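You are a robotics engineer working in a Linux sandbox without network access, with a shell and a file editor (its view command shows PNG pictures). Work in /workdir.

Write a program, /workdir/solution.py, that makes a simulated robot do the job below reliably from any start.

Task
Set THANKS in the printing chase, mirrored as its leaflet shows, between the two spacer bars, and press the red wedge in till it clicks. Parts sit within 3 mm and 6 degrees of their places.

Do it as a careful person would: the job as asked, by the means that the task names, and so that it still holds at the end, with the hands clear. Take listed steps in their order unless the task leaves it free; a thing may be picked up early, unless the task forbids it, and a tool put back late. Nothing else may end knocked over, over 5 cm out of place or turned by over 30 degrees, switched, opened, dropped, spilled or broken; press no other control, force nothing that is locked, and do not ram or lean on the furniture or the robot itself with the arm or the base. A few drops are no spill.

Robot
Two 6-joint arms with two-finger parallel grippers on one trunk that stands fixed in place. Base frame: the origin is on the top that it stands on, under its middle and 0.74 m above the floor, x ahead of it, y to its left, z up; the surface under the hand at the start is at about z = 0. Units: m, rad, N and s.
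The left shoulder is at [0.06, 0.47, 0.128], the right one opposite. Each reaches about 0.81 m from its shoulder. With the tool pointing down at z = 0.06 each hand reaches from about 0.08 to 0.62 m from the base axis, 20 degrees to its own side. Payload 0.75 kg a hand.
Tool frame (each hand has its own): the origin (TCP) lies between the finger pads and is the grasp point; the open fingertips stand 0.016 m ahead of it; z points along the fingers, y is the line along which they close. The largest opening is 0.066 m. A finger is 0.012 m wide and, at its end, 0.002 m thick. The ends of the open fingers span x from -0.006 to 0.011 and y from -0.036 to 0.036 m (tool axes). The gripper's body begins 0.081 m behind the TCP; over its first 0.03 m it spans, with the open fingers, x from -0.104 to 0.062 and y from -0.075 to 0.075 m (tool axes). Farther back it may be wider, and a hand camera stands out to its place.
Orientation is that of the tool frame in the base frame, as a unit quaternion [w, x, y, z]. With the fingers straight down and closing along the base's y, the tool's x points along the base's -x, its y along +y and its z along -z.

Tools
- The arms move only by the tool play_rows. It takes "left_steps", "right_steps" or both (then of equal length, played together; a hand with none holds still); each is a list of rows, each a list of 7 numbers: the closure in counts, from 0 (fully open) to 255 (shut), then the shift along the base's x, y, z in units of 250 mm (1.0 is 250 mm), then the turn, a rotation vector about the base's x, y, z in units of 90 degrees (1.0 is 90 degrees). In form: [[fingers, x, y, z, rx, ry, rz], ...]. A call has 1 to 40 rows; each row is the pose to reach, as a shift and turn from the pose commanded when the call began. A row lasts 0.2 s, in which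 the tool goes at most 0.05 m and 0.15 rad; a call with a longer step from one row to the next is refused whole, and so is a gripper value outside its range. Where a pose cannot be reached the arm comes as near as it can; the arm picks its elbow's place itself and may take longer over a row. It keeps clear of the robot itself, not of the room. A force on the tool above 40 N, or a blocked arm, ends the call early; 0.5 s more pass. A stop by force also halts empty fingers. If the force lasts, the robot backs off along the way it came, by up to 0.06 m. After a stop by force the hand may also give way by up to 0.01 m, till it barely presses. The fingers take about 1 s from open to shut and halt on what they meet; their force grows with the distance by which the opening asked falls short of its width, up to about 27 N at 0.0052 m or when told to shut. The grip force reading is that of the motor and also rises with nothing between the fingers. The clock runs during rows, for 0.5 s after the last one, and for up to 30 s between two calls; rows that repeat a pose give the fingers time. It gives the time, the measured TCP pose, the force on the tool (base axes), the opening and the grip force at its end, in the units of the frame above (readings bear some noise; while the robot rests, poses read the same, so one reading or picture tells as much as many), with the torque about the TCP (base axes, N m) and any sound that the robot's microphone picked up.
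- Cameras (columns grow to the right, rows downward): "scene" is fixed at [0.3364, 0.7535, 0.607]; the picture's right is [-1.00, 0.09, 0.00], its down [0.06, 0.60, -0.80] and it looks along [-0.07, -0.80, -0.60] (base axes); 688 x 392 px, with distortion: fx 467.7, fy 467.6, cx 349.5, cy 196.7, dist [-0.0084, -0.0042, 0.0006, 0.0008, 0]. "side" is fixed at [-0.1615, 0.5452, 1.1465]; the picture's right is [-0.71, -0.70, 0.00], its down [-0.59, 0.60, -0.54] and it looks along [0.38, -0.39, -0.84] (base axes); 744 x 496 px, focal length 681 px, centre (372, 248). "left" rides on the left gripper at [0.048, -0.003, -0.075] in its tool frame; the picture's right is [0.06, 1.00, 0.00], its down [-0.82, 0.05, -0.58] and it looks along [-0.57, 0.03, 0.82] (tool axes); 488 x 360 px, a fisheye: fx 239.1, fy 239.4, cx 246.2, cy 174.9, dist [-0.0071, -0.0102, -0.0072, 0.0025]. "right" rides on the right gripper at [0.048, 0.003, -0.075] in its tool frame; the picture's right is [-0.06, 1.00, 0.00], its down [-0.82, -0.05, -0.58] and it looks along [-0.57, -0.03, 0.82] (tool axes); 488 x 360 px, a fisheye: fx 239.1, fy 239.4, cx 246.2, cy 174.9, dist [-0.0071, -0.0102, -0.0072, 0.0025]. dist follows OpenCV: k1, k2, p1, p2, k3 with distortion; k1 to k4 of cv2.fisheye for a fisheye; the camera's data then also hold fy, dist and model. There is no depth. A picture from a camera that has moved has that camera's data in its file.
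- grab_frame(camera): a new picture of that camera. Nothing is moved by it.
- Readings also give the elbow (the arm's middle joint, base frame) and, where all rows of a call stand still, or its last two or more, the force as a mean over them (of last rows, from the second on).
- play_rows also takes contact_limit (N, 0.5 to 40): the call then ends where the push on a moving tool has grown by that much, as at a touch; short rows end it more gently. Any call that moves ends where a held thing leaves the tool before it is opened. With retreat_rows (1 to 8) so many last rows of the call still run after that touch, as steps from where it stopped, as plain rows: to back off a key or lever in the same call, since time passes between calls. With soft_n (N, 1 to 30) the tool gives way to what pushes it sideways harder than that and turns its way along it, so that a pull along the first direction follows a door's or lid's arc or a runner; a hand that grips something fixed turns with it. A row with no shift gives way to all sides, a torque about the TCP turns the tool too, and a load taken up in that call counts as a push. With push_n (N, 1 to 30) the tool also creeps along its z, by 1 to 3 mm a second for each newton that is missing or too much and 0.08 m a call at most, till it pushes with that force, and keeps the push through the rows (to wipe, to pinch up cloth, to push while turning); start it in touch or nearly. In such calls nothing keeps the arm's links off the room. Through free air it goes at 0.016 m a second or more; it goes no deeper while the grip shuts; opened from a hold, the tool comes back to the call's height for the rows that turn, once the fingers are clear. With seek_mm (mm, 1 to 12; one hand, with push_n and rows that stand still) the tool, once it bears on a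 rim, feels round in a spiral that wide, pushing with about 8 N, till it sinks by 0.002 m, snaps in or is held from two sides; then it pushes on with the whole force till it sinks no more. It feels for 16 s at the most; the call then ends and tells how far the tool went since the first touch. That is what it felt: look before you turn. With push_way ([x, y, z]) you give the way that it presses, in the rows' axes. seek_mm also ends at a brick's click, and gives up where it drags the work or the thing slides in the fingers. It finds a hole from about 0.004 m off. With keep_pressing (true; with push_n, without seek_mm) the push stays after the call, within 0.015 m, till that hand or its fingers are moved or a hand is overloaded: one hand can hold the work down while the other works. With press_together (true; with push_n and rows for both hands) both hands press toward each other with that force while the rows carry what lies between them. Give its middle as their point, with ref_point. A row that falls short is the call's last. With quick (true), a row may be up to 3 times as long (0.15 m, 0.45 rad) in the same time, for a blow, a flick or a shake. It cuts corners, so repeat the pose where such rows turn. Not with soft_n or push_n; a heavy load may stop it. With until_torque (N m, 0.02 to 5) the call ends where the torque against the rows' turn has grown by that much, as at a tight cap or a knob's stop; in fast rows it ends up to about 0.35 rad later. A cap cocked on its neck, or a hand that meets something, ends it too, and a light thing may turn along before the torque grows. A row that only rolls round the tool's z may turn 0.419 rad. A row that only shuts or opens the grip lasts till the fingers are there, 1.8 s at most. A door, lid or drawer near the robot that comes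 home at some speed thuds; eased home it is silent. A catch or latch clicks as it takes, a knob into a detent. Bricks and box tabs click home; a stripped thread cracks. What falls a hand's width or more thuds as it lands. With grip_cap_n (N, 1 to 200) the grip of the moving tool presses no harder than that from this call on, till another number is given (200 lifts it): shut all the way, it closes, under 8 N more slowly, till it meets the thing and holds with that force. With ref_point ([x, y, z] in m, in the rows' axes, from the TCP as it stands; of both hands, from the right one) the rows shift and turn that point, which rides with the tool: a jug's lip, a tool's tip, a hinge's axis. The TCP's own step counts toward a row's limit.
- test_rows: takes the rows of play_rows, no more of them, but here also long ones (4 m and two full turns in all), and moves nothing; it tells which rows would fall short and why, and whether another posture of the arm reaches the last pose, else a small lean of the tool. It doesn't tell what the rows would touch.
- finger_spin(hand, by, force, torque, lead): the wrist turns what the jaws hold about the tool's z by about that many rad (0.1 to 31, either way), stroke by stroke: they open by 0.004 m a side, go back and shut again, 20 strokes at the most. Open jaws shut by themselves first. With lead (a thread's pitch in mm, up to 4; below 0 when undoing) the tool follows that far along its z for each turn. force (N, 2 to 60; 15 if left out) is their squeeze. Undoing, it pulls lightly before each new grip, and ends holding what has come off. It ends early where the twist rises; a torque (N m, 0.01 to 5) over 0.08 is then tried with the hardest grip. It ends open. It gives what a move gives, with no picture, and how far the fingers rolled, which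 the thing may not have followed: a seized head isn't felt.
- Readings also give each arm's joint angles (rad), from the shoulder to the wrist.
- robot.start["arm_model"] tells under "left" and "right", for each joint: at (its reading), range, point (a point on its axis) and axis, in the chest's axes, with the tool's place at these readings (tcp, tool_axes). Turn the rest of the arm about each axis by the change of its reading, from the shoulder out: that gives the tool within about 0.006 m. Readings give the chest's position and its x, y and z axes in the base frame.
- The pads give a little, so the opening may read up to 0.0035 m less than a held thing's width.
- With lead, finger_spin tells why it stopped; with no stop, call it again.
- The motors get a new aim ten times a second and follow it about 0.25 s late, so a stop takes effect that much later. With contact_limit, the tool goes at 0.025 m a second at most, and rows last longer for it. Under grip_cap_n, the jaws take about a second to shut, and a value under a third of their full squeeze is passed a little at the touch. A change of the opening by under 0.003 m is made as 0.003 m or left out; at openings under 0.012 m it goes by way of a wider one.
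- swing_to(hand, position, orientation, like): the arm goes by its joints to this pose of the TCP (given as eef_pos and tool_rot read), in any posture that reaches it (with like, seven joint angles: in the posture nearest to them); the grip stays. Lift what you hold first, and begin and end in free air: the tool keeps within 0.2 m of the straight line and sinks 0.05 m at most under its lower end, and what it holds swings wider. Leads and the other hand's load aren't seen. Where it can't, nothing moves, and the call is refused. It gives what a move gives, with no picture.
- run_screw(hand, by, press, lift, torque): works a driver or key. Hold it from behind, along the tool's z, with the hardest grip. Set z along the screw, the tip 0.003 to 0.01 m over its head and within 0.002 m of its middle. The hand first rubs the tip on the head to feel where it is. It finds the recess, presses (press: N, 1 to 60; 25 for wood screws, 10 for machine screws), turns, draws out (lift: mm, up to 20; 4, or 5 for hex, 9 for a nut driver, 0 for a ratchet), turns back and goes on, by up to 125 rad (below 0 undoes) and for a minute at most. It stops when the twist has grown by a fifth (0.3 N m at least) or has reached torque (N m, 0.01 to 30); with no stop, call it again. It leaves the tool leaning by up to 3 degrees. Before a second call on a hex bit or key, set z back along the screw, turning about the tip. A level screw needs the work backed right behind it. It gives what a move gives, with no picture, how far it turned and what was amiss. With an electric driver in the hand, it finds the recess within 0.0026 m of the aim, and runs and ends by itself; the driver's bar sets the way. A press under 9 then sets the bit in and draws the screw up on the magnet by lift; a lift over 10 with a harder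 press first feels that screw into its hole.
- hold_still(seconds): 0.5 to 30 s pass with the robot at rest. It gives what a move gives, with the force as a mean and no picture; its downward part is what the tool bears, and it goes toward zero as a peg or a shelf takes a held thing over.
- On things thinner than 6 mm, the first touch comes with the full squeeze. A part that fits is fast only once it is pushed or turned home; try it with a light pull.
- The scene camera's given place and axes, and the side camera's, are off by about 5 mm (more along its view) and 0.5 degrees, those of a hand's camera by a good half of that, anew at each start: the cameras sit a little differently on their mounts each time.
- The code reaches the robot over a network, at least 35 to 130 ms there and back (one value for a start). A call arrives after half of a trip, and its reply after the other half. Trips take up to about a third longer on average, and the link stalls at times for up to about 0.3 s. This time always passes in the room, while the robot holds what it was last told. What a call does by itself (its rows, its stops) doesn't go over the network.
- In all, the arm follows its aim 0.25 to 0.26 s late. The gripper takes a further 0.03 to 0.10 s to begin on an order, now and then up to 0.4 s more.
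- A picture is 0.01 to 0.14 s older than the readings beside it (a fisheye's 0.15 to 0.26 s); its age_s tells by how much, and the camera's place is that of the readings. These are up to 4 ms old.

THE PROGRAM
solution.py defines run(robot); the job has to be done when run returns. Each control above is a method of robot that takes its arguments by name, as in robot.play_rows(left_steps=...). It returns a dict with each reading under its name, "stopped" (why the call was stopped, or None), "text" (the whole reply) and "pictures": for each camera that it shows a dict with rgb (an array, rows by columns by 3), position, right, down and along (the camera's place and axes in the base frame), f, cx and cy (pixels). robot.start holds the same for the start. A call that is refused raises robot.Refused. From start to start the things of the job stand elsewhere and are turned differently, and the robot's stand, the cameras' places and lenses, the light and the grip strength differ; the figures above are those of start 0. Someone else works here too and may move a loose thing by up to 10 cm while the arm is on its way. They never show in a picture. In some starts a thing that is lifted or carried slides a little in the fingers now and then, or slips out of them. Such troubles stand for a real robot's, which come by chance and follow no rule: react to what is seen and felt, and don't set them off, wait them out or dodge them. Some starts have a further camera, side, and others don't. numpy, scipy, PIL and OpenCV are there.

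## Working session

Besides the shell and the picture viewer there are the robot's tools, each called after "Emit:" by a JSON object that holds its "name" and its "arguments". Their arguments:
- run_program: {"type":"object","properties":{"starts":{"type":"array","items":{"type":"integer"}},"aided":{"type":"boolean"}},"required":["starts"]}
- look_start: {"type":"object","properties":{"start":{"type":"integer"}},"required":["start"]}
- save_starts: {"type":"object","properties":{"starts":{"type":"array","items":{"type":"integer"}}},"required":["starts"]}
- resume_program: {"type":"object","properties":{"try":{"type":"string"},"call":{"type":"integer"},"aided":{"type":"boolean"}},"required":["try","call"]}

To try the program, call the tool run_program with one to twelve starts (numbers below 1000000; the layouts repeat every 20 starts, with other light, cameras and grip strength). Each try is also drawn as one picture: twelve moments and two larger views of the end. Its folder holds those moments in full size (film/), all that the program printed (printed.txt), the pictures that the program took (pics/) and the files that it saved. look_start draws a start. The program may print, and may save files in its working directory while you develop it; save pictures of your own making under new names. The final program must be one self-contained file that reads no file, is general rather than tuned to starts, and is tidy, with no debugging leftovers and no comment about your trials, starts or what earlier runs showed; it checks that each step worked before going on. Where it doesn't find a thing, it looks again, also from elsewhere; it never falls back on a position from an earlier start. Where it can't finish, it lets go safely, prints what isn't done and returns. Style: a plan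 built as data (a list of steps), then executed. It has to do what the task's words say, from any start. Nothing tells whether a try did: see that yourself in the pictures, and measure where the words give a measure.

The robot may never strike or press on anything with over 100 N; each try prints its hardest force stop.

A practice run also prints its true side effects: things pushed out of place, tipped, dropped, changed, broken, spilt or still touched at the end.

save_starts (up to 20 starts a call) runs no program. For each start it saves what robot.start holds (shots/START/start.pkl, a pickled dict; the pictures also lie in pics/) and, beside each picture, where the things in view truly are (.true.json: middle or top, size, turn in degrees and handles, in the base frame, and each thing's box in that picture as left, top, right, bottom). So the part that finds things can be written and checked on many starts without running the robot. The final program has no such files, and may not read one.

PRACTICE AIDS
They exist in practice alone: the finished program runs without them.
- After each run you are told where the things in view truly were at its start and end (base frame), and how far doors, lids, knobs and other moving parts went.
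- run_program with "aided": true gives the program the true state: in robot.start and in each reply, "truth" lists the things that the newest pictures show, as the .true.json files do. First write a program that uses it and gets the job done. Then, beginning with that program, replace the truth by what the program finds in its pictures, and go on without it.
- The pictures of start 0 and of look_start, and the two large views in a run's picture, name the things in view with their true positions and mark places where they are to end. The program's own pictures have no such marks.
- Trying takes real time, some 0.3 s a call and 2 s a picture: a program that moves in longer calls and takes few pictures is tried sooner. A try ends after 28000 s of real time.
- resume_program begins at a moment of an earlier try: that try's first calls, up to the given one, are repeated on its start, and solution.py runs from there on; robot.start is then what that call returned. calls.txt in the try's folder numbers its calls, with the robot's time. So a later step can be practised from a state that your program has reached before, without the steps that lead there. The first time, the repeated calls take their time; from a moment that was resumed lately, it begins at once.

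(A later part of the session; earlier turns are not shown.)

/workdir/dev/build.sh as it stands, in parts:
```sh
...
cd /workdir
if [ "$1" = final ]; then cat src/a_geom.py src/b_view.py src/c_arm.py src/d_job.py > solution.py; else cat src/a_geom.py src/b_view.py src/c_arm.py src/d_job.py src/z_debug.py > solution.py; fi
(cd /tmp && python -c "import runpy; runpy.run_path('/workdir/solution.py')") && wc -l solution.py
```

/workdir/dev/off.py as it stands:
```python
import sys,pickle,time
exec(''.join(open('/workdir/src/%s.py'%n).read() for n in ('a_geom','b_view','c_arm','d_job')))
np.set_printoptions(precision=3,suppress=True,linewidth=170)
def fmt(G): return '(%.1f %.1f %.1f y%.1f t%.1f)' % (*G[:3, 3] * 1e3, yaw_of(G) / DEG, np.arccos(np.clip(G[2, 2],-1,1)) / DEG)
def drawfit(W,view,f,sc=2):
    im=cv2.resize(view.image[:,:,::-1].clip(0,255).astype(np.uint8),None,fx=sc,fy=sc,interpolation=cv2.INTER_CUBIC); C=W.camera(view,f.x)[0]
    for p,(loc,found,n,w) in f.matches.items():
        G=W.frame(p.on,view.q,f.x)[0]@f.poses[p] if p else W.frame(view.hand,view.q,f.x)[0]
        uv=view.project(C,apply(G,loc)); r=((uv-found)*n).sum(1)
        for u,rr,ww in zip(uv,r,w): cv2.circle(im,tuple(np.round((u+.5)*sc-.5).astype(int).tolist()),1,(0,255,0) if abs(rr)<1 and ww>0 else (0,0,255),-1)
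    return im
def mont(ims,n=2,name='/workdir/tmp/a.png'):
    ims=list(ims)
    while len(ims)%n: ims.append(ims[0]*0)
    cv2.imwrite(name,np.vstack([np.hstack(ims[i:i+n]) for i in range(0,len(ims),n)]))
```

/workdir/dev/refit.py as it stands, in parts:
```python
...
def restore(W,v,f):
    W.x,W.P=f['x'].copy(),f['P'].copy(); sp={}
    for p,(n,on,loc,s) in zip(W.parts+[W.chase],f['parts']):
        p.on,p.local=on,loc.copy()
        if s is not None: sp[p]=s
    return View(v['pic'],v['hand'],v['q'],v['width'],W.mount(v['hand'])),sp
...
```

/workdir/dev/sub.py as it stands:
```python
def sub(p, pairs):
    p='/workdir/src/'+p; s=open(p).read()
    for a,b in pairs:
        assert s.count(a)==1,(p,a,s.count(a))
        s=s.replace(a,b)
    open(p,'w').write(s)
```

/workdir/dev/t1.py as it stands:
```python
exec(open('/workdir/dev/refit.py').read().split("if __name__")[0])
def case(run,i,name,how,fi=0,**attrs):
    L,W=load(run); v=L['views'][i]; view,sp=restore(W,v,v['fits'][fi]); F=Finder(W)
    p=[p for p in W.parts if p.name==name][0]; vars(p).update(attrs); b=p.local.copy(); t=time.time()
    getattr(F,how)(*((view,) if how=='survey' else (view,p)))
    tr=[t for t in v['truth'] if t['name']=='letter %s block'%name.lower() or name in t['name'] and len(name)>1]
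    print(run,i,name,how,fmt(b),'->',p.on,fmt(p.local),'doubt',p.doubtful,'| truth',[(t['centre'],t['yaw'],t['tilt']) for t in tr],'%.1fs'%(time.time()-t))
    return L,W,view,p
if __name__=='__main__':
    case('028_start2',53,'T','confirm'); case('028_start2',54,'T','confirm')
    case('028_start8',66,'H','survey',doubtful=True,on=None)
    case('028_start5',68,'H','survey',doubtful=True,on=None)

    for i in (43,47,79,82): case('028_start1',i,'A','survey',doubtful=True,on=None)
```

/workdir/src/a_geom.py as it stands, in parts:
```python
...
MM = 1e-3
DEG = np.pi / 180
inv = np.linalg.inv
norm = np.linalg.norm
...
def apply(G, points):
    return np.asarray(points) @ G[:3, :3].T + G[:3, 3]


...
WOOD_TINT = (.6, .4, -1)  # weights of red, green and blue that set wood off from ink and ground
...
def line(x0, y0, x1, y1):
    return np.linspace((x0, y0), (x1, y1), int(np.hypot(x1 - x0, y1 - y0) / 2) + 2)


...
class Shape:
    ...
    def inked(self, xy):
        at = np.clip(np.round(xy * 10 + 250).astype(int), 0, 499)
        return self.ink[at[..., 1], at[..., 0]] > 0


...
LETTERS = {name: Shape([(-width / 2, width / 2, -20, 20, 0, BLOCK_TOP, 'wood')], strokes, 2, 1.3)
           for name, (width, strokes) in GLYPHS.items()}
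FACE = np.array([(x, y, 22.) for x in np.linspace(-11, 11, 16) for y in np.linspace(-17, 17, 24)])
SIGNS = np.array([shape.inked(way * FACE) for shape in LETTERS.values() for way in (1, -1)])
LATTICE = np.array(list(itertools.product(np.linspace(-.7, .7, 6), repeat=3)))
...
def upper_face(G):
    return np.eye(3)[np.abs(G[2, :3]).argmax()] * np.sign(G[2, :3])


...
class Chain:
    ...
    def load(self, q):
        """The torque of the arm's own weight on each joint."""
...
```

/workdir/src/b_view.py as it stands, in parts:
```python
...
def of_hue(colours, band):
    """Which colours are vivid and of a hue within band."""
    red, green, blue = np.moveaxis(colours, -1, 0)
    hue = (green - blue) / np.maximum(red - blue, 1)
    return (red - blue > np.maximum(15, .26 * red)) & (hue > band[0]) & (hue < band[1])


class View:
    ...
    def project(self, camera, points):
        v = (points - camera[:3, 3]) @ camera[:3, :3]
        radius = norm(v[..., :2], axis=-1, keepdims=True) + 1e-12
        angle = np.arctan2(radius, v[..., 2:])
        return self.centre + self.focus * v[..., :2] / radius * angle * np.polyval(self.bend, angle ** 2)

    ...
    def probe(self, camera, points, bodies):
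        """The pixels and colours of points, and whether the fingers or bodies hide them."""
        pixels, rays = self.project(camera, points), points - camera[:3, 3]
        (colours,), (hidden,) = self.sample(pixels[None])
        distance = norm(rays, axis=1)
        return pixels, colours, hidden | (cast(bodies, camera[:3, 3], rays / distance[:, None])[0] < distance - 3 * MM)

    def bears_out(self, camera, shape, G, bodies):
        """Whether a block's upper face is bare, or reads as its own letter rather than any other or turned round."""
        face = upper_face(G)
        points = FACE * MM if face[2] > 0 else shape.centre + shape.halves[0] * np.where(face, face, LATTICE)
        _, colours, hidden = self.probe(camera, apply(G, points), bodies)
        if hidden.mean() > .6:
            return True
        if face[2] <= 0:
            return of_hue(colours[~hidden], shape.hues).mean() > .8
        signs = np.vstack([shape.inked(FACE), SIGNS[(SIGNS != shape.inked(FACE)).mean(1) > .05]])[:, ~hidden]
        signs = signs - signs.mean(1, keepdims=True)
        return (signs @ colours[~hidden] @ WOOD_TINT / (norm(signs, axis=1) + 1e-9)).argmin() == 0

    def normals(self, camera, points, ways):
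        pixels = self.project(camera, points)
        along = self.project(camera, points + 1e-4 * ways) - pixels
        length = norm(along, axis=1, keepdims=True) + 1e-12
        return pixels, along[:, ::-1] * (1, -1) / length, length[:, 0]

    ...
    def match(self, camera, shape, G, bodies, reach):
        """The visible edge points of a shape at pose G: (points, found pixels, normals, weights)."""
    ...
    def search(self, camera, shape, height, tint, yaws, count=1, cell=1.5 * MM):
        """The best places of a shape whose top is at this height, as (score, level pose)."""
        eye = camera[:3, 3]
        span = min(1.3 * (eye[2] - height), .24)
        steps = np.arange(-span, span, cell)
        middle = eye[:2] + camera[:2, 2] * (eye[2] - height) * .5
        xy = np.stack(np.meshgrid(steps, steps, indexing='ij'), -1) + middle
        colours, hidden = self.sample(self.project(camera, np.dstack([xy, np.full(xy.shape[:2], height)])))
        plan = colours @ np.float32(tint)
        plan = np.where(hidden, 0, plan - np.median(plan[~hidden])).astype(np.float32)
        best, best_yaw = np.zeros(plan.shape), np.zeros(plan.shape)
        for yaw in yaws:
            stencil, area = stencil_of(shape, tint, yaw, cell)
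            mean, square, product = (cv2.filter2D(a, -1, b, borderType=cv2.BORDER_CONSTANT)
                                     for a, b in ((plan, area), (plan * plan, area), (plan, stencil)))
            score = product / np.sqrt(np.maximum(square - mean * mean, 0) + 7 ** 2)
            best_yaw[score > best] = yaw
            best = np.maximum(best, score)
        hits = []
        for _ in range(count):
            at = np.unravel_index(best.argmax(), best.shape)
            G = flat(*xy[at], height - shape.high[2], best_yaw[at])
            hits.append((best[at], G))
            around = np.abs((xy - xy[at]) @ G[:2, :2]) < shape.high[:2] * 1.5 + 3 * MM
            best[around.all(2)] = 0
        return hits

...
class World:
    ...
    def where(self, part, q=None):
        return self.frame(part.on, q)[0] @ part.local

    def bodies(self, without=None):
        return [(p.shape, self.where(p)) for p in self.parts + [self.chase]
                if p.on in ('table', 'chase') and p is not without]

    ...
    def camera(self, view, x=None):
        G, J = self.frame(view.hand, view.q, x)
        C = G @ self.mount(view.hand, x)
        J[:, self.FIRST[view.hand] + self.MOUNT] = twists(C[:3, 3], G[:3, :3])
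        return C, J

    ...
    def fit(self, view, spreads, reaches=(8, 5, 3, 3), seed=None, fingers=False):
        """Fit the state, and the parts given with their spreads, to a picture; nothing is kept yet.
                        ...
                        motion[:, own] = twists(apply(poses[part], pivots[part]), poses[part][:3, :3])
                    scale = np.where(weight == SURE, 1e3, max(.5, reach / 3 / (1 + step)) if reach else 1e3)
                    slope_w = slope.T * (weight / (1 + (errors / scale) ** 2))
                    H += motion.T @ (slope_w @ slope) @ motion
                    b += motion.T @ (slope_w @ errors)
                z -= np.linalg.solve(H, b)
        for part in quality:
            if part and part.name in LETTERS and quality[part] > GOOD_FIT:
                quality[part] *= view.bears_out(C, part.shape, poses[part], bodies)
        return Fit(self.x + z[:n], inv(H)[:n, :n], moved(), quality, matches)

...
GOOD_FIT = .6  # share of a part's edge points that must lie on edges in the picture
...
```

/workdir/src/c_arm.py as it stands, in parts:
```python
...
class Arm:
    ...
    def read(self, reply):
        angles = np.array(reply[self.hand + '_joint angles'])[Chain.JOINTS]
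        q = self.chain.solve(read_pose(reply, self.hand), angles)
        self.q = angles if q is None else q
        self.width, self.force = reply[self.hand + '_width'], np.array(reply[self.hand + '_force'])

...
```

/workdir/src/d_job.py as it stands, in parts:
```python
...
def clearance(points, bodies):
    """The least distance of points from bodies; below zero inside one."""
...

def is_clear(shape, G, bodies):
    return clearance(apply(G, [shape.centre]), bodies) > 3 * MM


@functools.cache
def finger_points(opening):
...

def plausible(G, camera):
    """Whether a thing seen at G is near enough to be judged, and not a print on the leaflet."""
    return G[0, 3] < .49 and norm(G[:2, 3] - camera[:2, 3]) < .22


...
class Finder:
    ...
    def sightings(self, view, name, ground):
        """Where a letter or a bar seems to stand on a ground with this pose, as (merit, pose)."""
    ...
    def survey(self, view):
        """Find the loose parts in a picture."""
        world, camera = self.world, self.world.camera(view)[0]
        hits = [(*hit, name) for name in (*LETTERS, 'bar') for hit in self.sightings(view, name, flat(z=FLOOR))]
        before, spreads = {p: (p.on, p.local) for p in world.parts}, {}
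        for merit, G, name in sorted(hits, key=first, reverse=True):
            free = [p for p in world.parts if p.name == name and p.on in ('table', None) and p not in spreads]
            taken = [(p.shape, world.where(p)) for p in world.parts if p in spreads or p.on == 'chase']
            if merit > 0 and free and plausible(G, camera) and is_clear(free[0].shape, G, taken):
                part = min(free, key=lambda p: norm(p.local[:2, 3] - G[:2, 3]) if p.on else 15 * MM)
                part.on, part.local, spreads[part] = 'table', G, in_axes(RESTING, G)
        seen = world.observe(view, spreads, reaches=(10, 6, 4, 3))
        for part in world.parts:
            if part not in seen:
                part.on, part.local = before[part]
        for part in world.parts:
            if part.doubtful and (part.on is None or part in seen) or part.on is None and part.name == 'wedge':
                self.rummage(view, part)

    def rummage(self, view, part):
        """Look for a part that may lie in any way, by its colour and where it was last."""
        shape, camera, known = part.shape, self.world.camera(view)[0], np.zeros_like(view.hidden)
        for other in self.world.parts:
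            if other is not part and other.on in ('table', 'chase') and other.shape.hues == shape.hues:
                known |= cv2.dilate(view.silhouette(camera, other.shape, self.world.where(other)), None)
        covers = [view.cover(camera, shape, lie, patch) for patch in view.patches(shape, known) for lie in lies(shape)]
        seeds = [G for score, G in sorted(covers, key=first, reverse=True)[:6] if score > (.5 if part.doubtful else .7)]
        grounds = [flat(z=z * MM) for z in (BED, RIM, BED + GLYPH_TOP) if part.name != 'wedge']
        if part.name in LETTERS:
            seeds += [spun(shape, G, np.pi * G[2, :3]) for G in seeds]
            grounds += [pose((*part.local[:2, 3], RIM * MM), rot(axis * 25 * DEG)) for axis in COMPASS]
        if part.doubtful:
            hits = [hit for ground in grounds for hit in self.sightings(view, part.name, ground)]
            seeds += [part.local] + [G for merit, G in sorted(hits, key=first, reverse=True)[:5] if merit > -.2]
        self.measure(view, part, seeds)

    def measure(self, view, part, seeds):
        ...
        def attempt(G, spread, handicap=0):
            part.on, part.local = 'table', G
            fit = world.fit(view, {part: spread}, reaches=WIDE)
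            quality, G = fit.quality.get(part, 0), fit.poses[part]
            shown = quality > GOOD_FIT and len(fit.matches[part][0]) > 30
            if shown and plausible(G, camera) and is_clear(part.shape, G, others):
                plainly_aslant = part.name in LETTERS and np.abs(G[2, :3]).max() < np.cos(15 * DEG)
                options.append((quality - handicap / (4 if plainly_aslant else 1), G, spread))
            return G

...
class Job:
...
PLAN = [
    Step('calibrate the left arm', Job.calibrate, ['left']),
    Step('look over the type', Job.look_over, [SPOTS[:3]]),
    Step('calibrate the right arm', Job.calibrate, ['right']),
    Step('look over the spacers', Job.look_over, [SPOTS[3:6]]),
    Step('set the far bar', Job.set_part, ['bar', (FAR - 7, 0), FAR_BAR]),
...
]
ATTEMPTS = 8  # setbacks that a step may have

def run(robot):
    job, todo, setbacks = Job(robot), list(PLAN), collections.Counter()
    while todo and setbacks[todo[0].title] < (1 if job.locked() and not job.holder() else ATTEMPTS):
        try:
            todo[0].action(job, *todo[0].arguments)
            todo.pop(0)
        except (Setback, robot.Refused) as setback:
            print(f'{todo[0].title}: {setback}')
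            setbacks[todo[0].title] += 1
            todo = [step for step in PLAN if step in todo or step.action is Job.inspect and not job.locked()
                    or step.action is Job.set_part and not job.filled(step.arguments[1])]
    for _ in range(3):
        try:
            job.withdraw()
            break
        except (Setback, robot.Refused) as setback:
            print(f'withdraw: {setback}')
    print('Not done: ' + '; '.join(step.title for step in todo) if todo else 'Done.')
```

```bash
cd /workdir; cat > dev/fits.py <<'EOF'
# fits.py RUN NAME V0 V1 : per view, the accepted pose of a part against the truth
import sys,pickle,re,numpy as np
run,name,a,b=sys.argv[1],sys.argv[2],int(sys.argv[3]),int(sys.argv[4])
L=pickle.load(open(f'/workdir/runs/{run}/log.pkl','rb')); T=open(f'/workdir/runs/{run}/dbg.txt').read().split('\n')
for i in range(a,min(b+1,len(L['views']))):
    v=L['views'][i]; tr=[(np.round(np.array(t['centre'])*1e3).astype(int).tolist(),t['yaw'],t['tilt']) for t in v['truth'] if t['name']=='letter %s block'%name.lower() or len(name)>1 and name in t['name']]
    f=[m for l in T if re.match(r'\s+c\d+ v%d '%i,l) for m in re.findall(r'(?:^|\s)%s ([\d.]+)/(\d+) (\([^)]*\))'%name,l)]
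    best=sorted(set(f),key=lambda m:-float(m[0]))[:3]
    print('v%d c%d'%(i,v['call']),v['hand'][0],'truth',tr,len(f),'last',f[-1:] and ' '.join(f[-1]),'| top',' '.join('%s/%s%s'%m for m in best))
EOF
grep -nE 'c(165|173|195|219) ' runs/032_start18/dbg.txt | head; grep -oE 'c(16[5-9]|17[0-9]|19[5-9]|2[012][0-9]) v[0-9]+' runs/032_start18/dbg.txt | uniq | tr '\n' ' '; python dev/fits.py 032_start18 K 36 52; python dev/fits.py 032_start17 bar 20 28
```

```text
290:   c165 still 255 {} w 0.0 (238.6 88.7 73.0 y-114.6 t0.5) [-2.4  6.8  0.2]
291:   c165 mv l 13 (238.6 88.7 73.0 y-114.6 t0.5) err [19.88 85.34 -2.43] [  0.46   0.28 -24.58] F [-2.4  6.8  0.2] w 0.0 
339:   c173 v41 K 0.51/175 (229.4 152.3 26.4 y-16.1 t86.6)
340:   c173 v41 K 0.33/175 (233.4 151.7 21.7 y-73.0 t90.0)
341:   c173 v41 T 0.92/109 (257.4 99.4 5.4 y-86.3 t0.0) | E 0.90/162 (258.7 169.6 5.2 y-101.7 t0.0) | N 0.99/179 (385.7 148.2 3.8 y-79.1 t0.1)
342:   c173 v41 K 0.32/178 (230.0 141.7 10.9 y81.0 t5.0)
343:   c173 v41 K 0.27/188 (230.4 141.9 6.9 y80.5 t0.0)
344:   c173 v41 K 0.56/112 (231.2 139.5 33.0 y84.1 t10.8)
345:   c173 v41 K 0.45/112 (230.2 142.0 27.8 y80.7 t0.0)
346:   c173 v41 K 1.00/118 (229.1 126.4 29.0 y-177.8 t89.6)
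c169 v40 c173 v41 c179 v42 c198 v44 c201 v45 c204 v46 c207 v47 c210 v48 c213 v49 c216 v50 c219 v51 c222 v52 c225 v53 c228 v54 v36 c142 l truth [([282, 220, 16], -154.0, 0)] 0 last [] | top 
v37 c150 l truth [([282, 220, 16], -154.0, 0)] 0 last [] | top 
v38 c155 l truth [([282, 220, 16], -154.0, 0)] 3 last 1.00 188 (270.8 218.6 5.6 y-153.0 t0.1) | top 1.00/188(270.7 218.7 5.0 y-153.0 t0.1) 1.00/188(270.8 218.7 5.0 y-153.0 t0.1) 1.00/188(270.8 218.6 5.6 y-153.0 t0.1)
v39 c158 l truth [([282, 220, 16], -154.0, 0)] 3 last 1.00 188 (271.2 219.0 5.6 y-153.1 t0.2) | top 1.00/188(271.2 219.1 5.1 y-153.1 t0.1) 1.00/188(271.2 219.0 5.6 y-153.1 t0.2)
v40 c169 l truth [([241, 137, 29], -178.0, 90)] 37 last 0.95 73 (229.9 149.5 33.8 y-69.7 t76.9) | top 0.97/29(336.2 96.0 -22.6 y-98.4 t19.8) 0.95/73(229.9 149.5 33.8 y-69.7 t76.9) 0.92/60(229.8 146.3 29.9 y10.1 t89.4)
v41 c173 l truth [([241, 137, 29], -178.0, 90)] 39 last 1.00 118 (229.2 126.4 29.2 y-177.6 t89.6) | top 1.00/118(229.1 126.4 29.0 y-177.8 t89.6) 1.00/118(229.2 126.4 29.2 y-177.6 t89.6) 1.00/118(229.1 126.4 29.0 y2.2 t89.6)
v42 c179 l truth [([241, 137, 29], -178.0, 90)] 3 last 0.69 182 (232.2 123.1 31.5 y-178.8 t88.9) | top 0.69/182(232.2 123.1 31.5 y-178.8 t88.9) 0.68/181(232.2 123.3 31.4 y-178.8 t88.8) 0.40/191(234.7 121.2 24.4 y-172.2 t90.0)
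v43 c183 l truth [([241, 137, 29], -178.0, 90)] 3 last 0.70 121 (234.2 123.0 28.4 y-176.2 t88.3) | top 0.73/122(233.5 122.8 28.8 y-176.3 t88.7) 0.70/121(234.2 123.0 28.4 y-176.2 t88.3) 0.55/120(239.3 125.7 31.1 y-173.3 t90.0)
v44 c198 l truth [([171, 36, 12], 109.0, 0)] 37 last 1.00 36 (346.2 96.0 -35.1 y-95.0 t16.2) | top 1.00/36(346.2 96.0 -35.1 y-95.0 t16.2) 0.98/43(341.9 95.8 -34.2 y-94.4 t17.4) 0.59/44(-71.5 49.0 22.4 y85.6 t90.0)
v45 c201 l truth [([171, 36, 12], 109.0, 0)] 36 last 0.15 131 (261.1 111.6 3.3 y-49.4 t0.0) | top 0.82/28(179.5 37.7 22.9 y105.9 t90.0) 0.79/29(179.7 38.9 23.1 y-71.7 t90.0) 0.59/70(170.4 29.5 20.5 y41.4 t89.9)
v46 c204 l truth [([171, 36, 12], 109.0, 0)] 12 last 0.40 94 (382.8 145.2 1.7 y-81.1 t0.0) | top 0.75/85(325.5 152.2 -1.6 y-86.2 t20.6) 0.69/71(388.6 145.0 0.3 y-81.4 t0.0) 0.58/138(386.1 143.9 9.8 y-77.8 t21.7)
v47 c207 l truth [([171, 36, 12], 109.0, 0)] 37 last 1.00 36 (329.5 85.8 -33.2 y-94.3 t13.6) | top 1.00/36(329.5 86.7 -33.4 y-94.6 t12.8) 1.00/33(-77.3 50.3 15.7 y-42.9 t89.1) 1.00/36(329.5 85.8 -33.2 y-94.3 t13.6)
v48 c210 l truth [([171, 36, 12], 109.0, 0)] 36 last 0.20 93 (256.5 105.0 2.6 y-96.5 t0.0) | top 0.55/98(164.1 32.9 1.9 y-161.1 t0.1) 0.55/102(159.0 30.4 -5.3 y-161.0 t0.6) 0.55/95(259.6 89.2 16.3 y-70.5 t89.8)
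v49 c213 l truth [([171, 36, 12], 109.0, 0)] 12 last 0.48 106 (330.2 95.4 2.7 y-93.5 t0.0) | top 1.00/16(330.8 82.4 -31.4 y-93.3 t14.4) 0.48/106(330.2 95.4 2.7 y-93.5 t0.0) 0.42/97(330.1 84.7 3.0 y-89.8 t0.0)
v50 c216 l truth [([171, 36, 12], 109.0, 0)] 37 last 1.00 36 (329.7 85.8 -33.3 y-94.0 t14.3) | top 1.00/29(-75.5 47.6 20.1 y-91.4 t89.1) 1.00/36(329.6 85.9 -33.3 y-94.1 t14.1) 1.00/29(-75.5 47.6 20.1 y88.9 t89.3)
v51 c219 l truth [([171, 36, 12], 109.0, 0)] 36 last 0.19 88 (329.3 106.0 2.9 y-92.7 t0.0) | top 0.82/40(328.8 85.5 -32.3 y-92.7 t21.1) 0.67/86(565.2 -311.7 8.0 y155.2 t18.4) 0.66/86(565.0 -311.3 8.2 y-24.6 t18.2)
v52 c222 l truth [([171, 36, 12], 109.0, 0)] 36 last 0.11 98 (256.2 97.1 2.7 y-86.9 t0.0) | top 1.00/20(328.9 86.1 -32.4 y-93.1 t21.2) 0.54/174(257.7 102.8 6.7 y93.0 t1.3) 0.48/82(255.1 100.9 1.5 y92.5 t0.0)
v20 c59 r truth [([330, -150, 12], 0.0, 0), ([330, -196, 12], 0.0, 0)] 3 last 1.00 146 (332.0 -151.3 4.8 y-0.7 t0.4) | top 1.00/146(331.9 -151.1 4.5 y-0.7 t0.2) 1.00/146(332.0 -151.3 4.8 y-0.7 t0.4) 0.55/148(332.0 -144.1 13.2 y-0.7 t90.0)
v21 c62 r truth [([330, -150, 12], 0.0, 0), ([330, -196, 12], 0.0, 0)] 3 last 1.00 146 (331.9 -152.0 4.4 y-0.7 t0.4) | top 1.00/146(331.9 -152.0 4.4 y-0.7 t0.4) 1.00/146(331.9 -152.0 4.2 y-0.7 t0.2) 0.55/148(331.8 -145.0 12.9 y-0.7 t90.0)
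v22 c75 r truth [([330, -143, 12], 4.0, 0), ([330, -196, 12], 0.0, 0)] 18 last 0.96 147 (346.7 -130.5 -22.9 y3.9 t89.8) | top 0.96/148(353.4 -129.8 -26.9 y4.8 t89.8) 0.96/147(346.7 -130.5 -22.9 y3.9 t89.8) 0.89/145(334.5 -143.1 -3.1 y3.9 t0.5)
v23 c78 r truth [([330, -143, 12], 4.0, 0), ([330, -196, 12], 0.0, 0)] 24 last 0.96 148 (352.2 -125.0 -30.9 y5.9 t89.0) | top 1.00/87(330.7 -198.7 4.9 y-0.2 t0.1) 1.00/121(329.3 -199.4 9.1 y-0.4 t0.1) 0.98/119(329.9 -198.7 4.9 y-0.4 t0.0)
v24 c81 r truth [([330, -143, 12], 4.0, 0), ([330, -196, 12], 0.0, 0)] 19 last 0.96 147 (343.7 -127.5 -24.1 y3.7 t88.0) | top 1.00/49(329.4 -199.3 3.0 y-0.5 t0.0) 0.98/46(327.9 -199.3 2.8 y-0.4 t0.0) 0.96/147(343.7 -127.5 -24.1 y3.7 t88.0)
v25 c84 r truth [([330, -143, 12], 4.0, 0), ([330, -196, 12], 0.0, 0)] 20 last 0.84 148 (363.0 -124.1 -33.4 y7.7 t88.4) | top 1.00/72(329.9 -198.6 5.2 y-0.5 t0.0) 1.00/56(327.6 -198.7 7.7 y-0.3 t7.0) 1.00/32(331.5 -198.5 2.9 y-0.1 t0.0)
v26 c87 r truth [([330, -143, 12], 4.0, 0), ([330, -196, 12], 0.0, 0)] 20 last 0.97 145 (333.6 -142.1 -5.7 y3.7 t1.3) | top 1.00/60(331.2 -199.0 3.0 y-0.5 t0.0) 1.00/73(331.3 -199.0 2.9 y-0.4 t0.0) 1.00/76(332.2 -198.6 8.1 y-1.0 t8.2)
v27 c93 r truth [([330, -143, 12], 4.0, 0), ([330, -196, 12], 0.0, 0)] 5 last 0.97 146 (332.7 -145.2 5.3 y3.7 t0.3) | top 0.97/146(332.4 -145.1 4.8 y3.7 t0.9) 0.97/146(332.7 -145.2 5.3 y3.7 t0.3) 0.97/146(332.7 -145.2 4.9 y3.8 t0.2)
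v28 c96 r truth [([330, -143, 12], 4.0, 0), ([330, -196, 12], 0.0, 0)] 3 last 1.00 146 (332.4 -145.8 5.4 y3.8 t0.3) | top 1.00/146(332.4 -145.8 5.4 y3.8 t0.3) 1.00/146(332.5 -145.7 5.0 y3.8 t0.2) 0.51/148(331.9 -138.7 13.5 y3.8 t90.0)
```

```bash
cd /workdir; python - <<'EOF'
exec(open('/workdir/dev/sub.py').read())
s=open('/workdir/src/b_view.py').read()
a=s.index("    def bears_out("); b=s.index("    def normals(")
s=s[:a]+'''    def is_bare(self, camera, shape, G, bodies):
        """Whether the upper face of a block is plain wood, as far as it shows."""
        face = upper_face(G)
        points = shape.centre + shape.halves[0] * np.where(face, face, LATTICE)
        _, colours, hidden = self.probe(camera, apply(G, points), bodies)
        return hidden.mean() > .6 or of_hue(colours[~hidden], shape.hues).mean() > .8

    def reads_right(self, camera, shape, G, bodies):
        """Whether a block's face, as far as it shows, is more like its letter than any other or its own upside down."""
        _, colours, hidden = self.probe(camera, apply(G, FACE * MM), bodies)
        eye = apply(inv(G), camera[:3, 3]) - FACE.mean(0) * MM
        if hidden.mean() > .6 or eye[2] < .3 * norm(eye):
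            return True
        signs = np.vstack([shape.inked(FACE), SIGNS[(SIGNS != shape.inked(FACE)).mean(1) > .05]])[:, ~hidden]
        signs = signs - signs.mean(1, keepdims=True)
        return (signs @ colours[~hidden] @ WOOD_TINT / (norm(signs, axis=1) + 1e-9)).argmin() == 0

'''+s[b:]
open('/workdir/src/b_view.py','w').write(s)
sub('b_view.py',[
("""                quality[part] *= view.bears_out(C, part.shape, poses[part], bodies)
""","""                block = C, part.shape, poses[part], bodies
                quality[part] *= view.reads_right(*block) and (poses[part][2, 2] > .7 or view.is_bare(*block))
"""),
("span = min(1.3 * (eye[2] - height), .24)","span = np.clip(1.3 * (eye[2] - height), .05, .24)"),
])
sub('d_job.py',[
("""def plausible(G, camera):
    \"\"\"Whether a thing seen at G is near enough to be judged, and not a print on the leaflet.\"\"\"
    return G[0, 3] < .49 and norm(G[:2, 3] - camera[:2, 3]) < .22
""","""def plausible(shape, G, camera, bodies):
    \"\"\"Whether a shape could lie at G, short of the leaflet and near enough to the camera to be judged.\"\"\"
    (x, y, z), bottom = apply(G, shape.centre), apply(G, shape.corners)[:, 2].min()
    return (x < .49 and norm((x, y) - camera[:2, 3]) < .22 and -8 * MM < bottom < 42 * MM
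            and clearance([(x, y, z)], bodies) > 3 * MM)
"""),
("""def is_clear(shape, G, bodies):
    return clearance(apply(G, [shape.centre]), bodies) > 3 * MM


""",""),
("plausible(G, camera) and is_clear(free[0].shape, G, taken)","plausible(free[0].shape, G, camera, taken)"),
("""            shown = quality > GOOD_FIT and len(fit.matches[part][0]) > 30
            if shown and plausible(G, camera) and is_clear(part.shape, G, others):
                plainly_aslant = part.name in LETTERS and np.abs(G[2, :3]).max() < np.cos(15 * DEG)
                options.append((quality - handicap / (4 if plainly_aslant else 1), G, spread))
""","""            points = len(fit.matches[part][0]) if quality > GOOD_FIT else 0
            if points > 30 and plausible(part.shape, G, camera, others):
                plainly_aslant = part.name in LETTERS and np.abs(G[2, :3]).max() < np.cos(15 * DEG)
                options.append((quality - 15 / points - handicap / (4 if plainly_aslant else 1), G, spread))
"""),
("""            hits = [hit for ground in grounds for hit in self.sightings(view, part.name, ground)]
            seeds += [part.local] + [G for merit, G in sorted(hits, key=first, reverse=True)[:5] if merit > -.2]
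""","""            hits = [(merit, G) for ground in grounds for merit, G in self.sightings(view, part.name, ground)
                    if merit > -.2 and plausible(shape, G, camera, self.world.bodies(part))]
            seeds += [part.local] + [G for _, G in sorted(hits, key=first, reverse=True)[:5]]
"""),
("ATTEMPTS = 8 ","ATTEMPTS = 12 "),
("""    job, todo, setbacks = Job(robot), list(PLAN), collections.Counter()
""","""    job, todo, setbacks = Job(robot), list(PLAN), collections.Counter()
    faults = Setback, robot.Refused, ValueError, cv2.error
"""),
("""        except (Setback, robot.Refused) as setback:
            print(f'{todo""","""        except faults as setback:
            print(f'{todo"""),
("""        except (Setback, robot.Refused) as setback:
            print(f'withdraw""","""        except faults as setback:
            print(f'withdraw"""),
])
EOF
cat > dev/t3.py <<'EOF'
exec(open('/workdir/dev/t1.py').read().split("if __name__")[0])
for i in (44,45,51,52): case('028_start1',i,'A','confirm',doubtful=True)
for i in (44,45): case('028_start1',i,'A','survey',doubtful=True,on=None)
for i in (40,41,44): case('032_start18',i,'K','survey',doubtful=True,on=None)
for i in (42,43): case('032_start18',i,'K','confirm',doubtful=True)
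for i in (22,23): case('032_start17',i,'bar','survey',doubtful=True,on=None)
EOF
python dev/t3.py; grep -oE 'c(28[7-9]|29[0-9]|3[0-6][0-9]) v[0-9]+' runs/032_start14/dbg.txt | uniq | tr '\n' ' '
```

```text
c290 v56 c296 v57 c305 v58 c308 v59 c319 v60 c329 v61 c335 v62 c339 v63 c350 v64 c362 v65 c365 v66 Traceback (most recent call last):
  File "/workdir/dev/t3.py", line 1, in <module>
    exec(open('/workdir/dev/t1.py').read().split("if __name__")[0])
    ~~~~^^^^^^^^^^^^^^^^^^^^^^^^^^^^^^^^^^^^^^^^^^^^^^^^^^^^^^^^^^^
  File "<string>", line 1
    exec(open('/workdir/dev/refit.py').read().split("
                                                    ^
SyntaxError: unterminated string literal (detected at line 1)
```

```bash
cd /workdir; sed -n '/^def load/,/^    return View/p' dev/refit.py > /tmp/l.py; (echo "exec(open('/workdir/dev/off.py').read())"; cat /tmp/l.py; sed -n '/^def case/,/return L/p' dev/t1.py) > dev/case.py; sed -i "1s/.*/exec(open('\/workdir\/dev\/case.py').read())/" dev/t3.py; cat >> dev/t3.py <<'EOF'
for i in (56,57,66): case('032_start14',i,'A','survey',doubtful=True,on=None)
for i in (58,59): case('032_start14',i,'A','confirm',doubtful=True)
EOF
python dev/t3.py
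```

```text
028_start1 44 A confirm (338.6 -32.6 24.4 y-86.9 t90.2) -> table (340.2 -34.5 24.7 y-84.5 t90.3) doubt True | truth [([0.346, -0.024, 0.026], -81.0, 90)] 0.7s
028_start1 45 A confirm (340.6 -35.0 25.1 y-56.5 t93.0) -> table (340.0 -37.0 29.3 y-97.1 t109.4) doubt True | truth [([0.346, -0.024, 0.026], -81.0, 90)] 0.3s
028_start1 51 A confirm (221.2 -9.4 17.0 y-88.5 t90.0) -> table (223.7 -17.8 13.6 y84.1 t89.7) doubt True | truth [([0.23, -0.005, 0.014], 112.0, 90)] 0.6s
028_start1 52 A confirm (223.7 -17.8 13.6 y84.1 t89.7) -> table (223.7 -17.1 14.5 y88.9 t89.8) doubt True | truth [([0.23, -0.005, 0.014], 112.0, 90)] 0.3s
028_start1 44 A survey (338.6 -32.6 24.4 y-86.9 t90.2) -> table (339.6 -13.4 25.2 y123.5 t90.0) doubt True | truth [([0.346, -0.024, 0.026], -81.0, 90)] 10.5s
028_start1 45 A survey (340.6 -35.0 25.1 y-56.5 t93.0) -> table (339.9 -37.2 29.7 y-99.2 t110.3) doubt True | truth [([0.346, -0.024, 0.026], -81.0, 90)] 5.5s
032_start18 40 K survey (238.4 85.3 44.7 y-115.0 t0.4) -> table (230.3 123.2 32.5 y62.5 t99.5) doubt True | truth [([0.241, 0.137, 0.029], -178.0, 90)] 11.1s
032_start18 41 K survey (229.9 149.5 33.8 y-69.7 t103.1) -> table (229.2 126.4 29.2 y-177.6 t90.4) doubt True | truth [([0.241, 0.137, 0.029], -178.0, 90)] 7.7s
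032_start18 44 K survey (207.4 68.1 69.7 y53.4 t75.8) -> None (207.4 68.1 69.7 y53.4 t75.8) doubt True | truth [([0.171, 0.036, 0.012], 109.0, 0)] 9.7s
032_start18 42 K confirm (229.2 126.4 29.2 y-177.6 t90.4) -> table (232.2 123.1 31.5 y-178.8 t88.9) doubt True | truth [([0.241, 0.137, 0.029], -178.0, 90)] 0.5s
032_start18 43 K confirm (232.2 123.1 31.5 y-178.8 t88.9) -> table (234.2 123.0 28.4 y-176.2 t88.3) doubt True | truth [([0.241, 0.137, 0.029], -178.0, 90)] 0.2s
032_start17 22 bar survey (334.0 -195.7 -4.0 y-0.4 t0.0) -> table (331.5 -198.7 6.8 y-1.0 t4.1) doubt True | truth [([0.33, -0.143, 0.012], 4.0, 0), ([0.33, -0.196, 0.012], 0.0, 0)] 5.8s
032_start17 23 bar survey (329.9 -198.0 3.0 y-2.0 t0.0) -> table (330.0 -198.8 5.4 y-0.4 t0.1) doubt False | truth [([0.33, -0.143, 0.012], 4.0, 0), ([0.33, -0.196, 0.012], 0.0, 0)] 5.9s
032_start14 56 A survey (222.4 16.7 47.4 y-90.3 t0.5) -> table (264.0 107.1 19.7 y75.7 t85.6) doubt True | truth [([0.268, 0.098, 0.018], 115.0, 90)] 8.8s
032_start14 57 A survey (266.2 87.1 20.9 y-148.9 t90.8) -> table (264.3 106.5 19.3 y-75.1 t90.1) doubt True | truth [([0.268, 0.098, 0.018], 115.0, 90)] 5.6s
032_start14 66 A survey (204.4 -4.5 16.0 y-94.9 t92.3) -> None (204.4 -4.5 16.0 y-94.9 t92.3) doubt True | truth [([0.206, 0.007, 0.014], -119.0, 90)] 2.5s
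032_start14 58 A confirm (264.3 106.5 19.3 y-75.1 t90.1) -> table (266.9 109.8 17.9 y95.4 t89.5) doubt True | truth [([0.268, 0.098, 0.018], 115.0, 90)] 0.5s
032_start14 59 A confirm (266.9 109.8 17.9 y95.4 t89.5) -> table (267.9 108.7 18.8 y-81.7 t90.0) doubt True | truth [([0.268, 0.098, 0.018], 115.0, 90)] 0.2s
```

```bash
cd /workdir; cat > dev/t4.py <<'EOF'
exec(open('/workdir/dev/case.py').read())
ims=[]
for run,i in (('028_start1',43),('028_start1',44),('028_start1',45),('032_start14',57),('032_start14',58),('032_start14',59)):
    L,W=load(run); v=L['views'][i]; view,sp=restore(W,v,v['fits'][-1]); p=[p for p in W.parts if p.name=='A'][0]
    C=W.camera(view)[0]; G=p.local; eye=apply(inv(G),C[:3,3])-FACE.mean(0)*MM
    print(run,i,'glyph dir',G[:3,2],'cos %.2f'%(eye[2]/norm(eye)),view.reads_right(C,p.shape,G,W.bodies()))
    u=view.project(C,apply(G,p.shape.centre)).astype(int); im=np.pad(view.image[:,:,::-1].clip(0,255).astype(np.uint8),((70,70),(70,70),(0,0)))[u[1]:u[1]+140,u[0]:u[0]+140]
    im=cv2.resize(im,None,fx=3,fy=3,interpolation=cv2.INTER_CUBIC); t=view.project(C,apply(G,[(0,0,.023),(0,0,.03)]))
    t=((t-u+70)*3).astype(int); cv2.line(im,tuple(t[0].tolist()),tuple(t[1].tolist()),(0,255,0),2); ims.append(im)
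mont(ims,3)
EOF
python dev/t4.py
```

```text
028_start1 43 glyph dir [-0.028  1.    -0.002] cos -0.35 True
028_start1 44 glyph dir [-0.037  0.998 -0.052] cos 0.06 True
028_start1 45 glyph dir [-0.032  0.967 -0.253] cos -0.19 True
032_start14 57 glyph dir [ 0.105 -0.995 -0.001] cos -0.32 True
032_start14 58 glyph dir [ 0.103 -0.995  0.005] cos 0.13 True
032_start14 59 glyph dir [ 0.101 -0.995 -0.   ] cos 0.01 True
```

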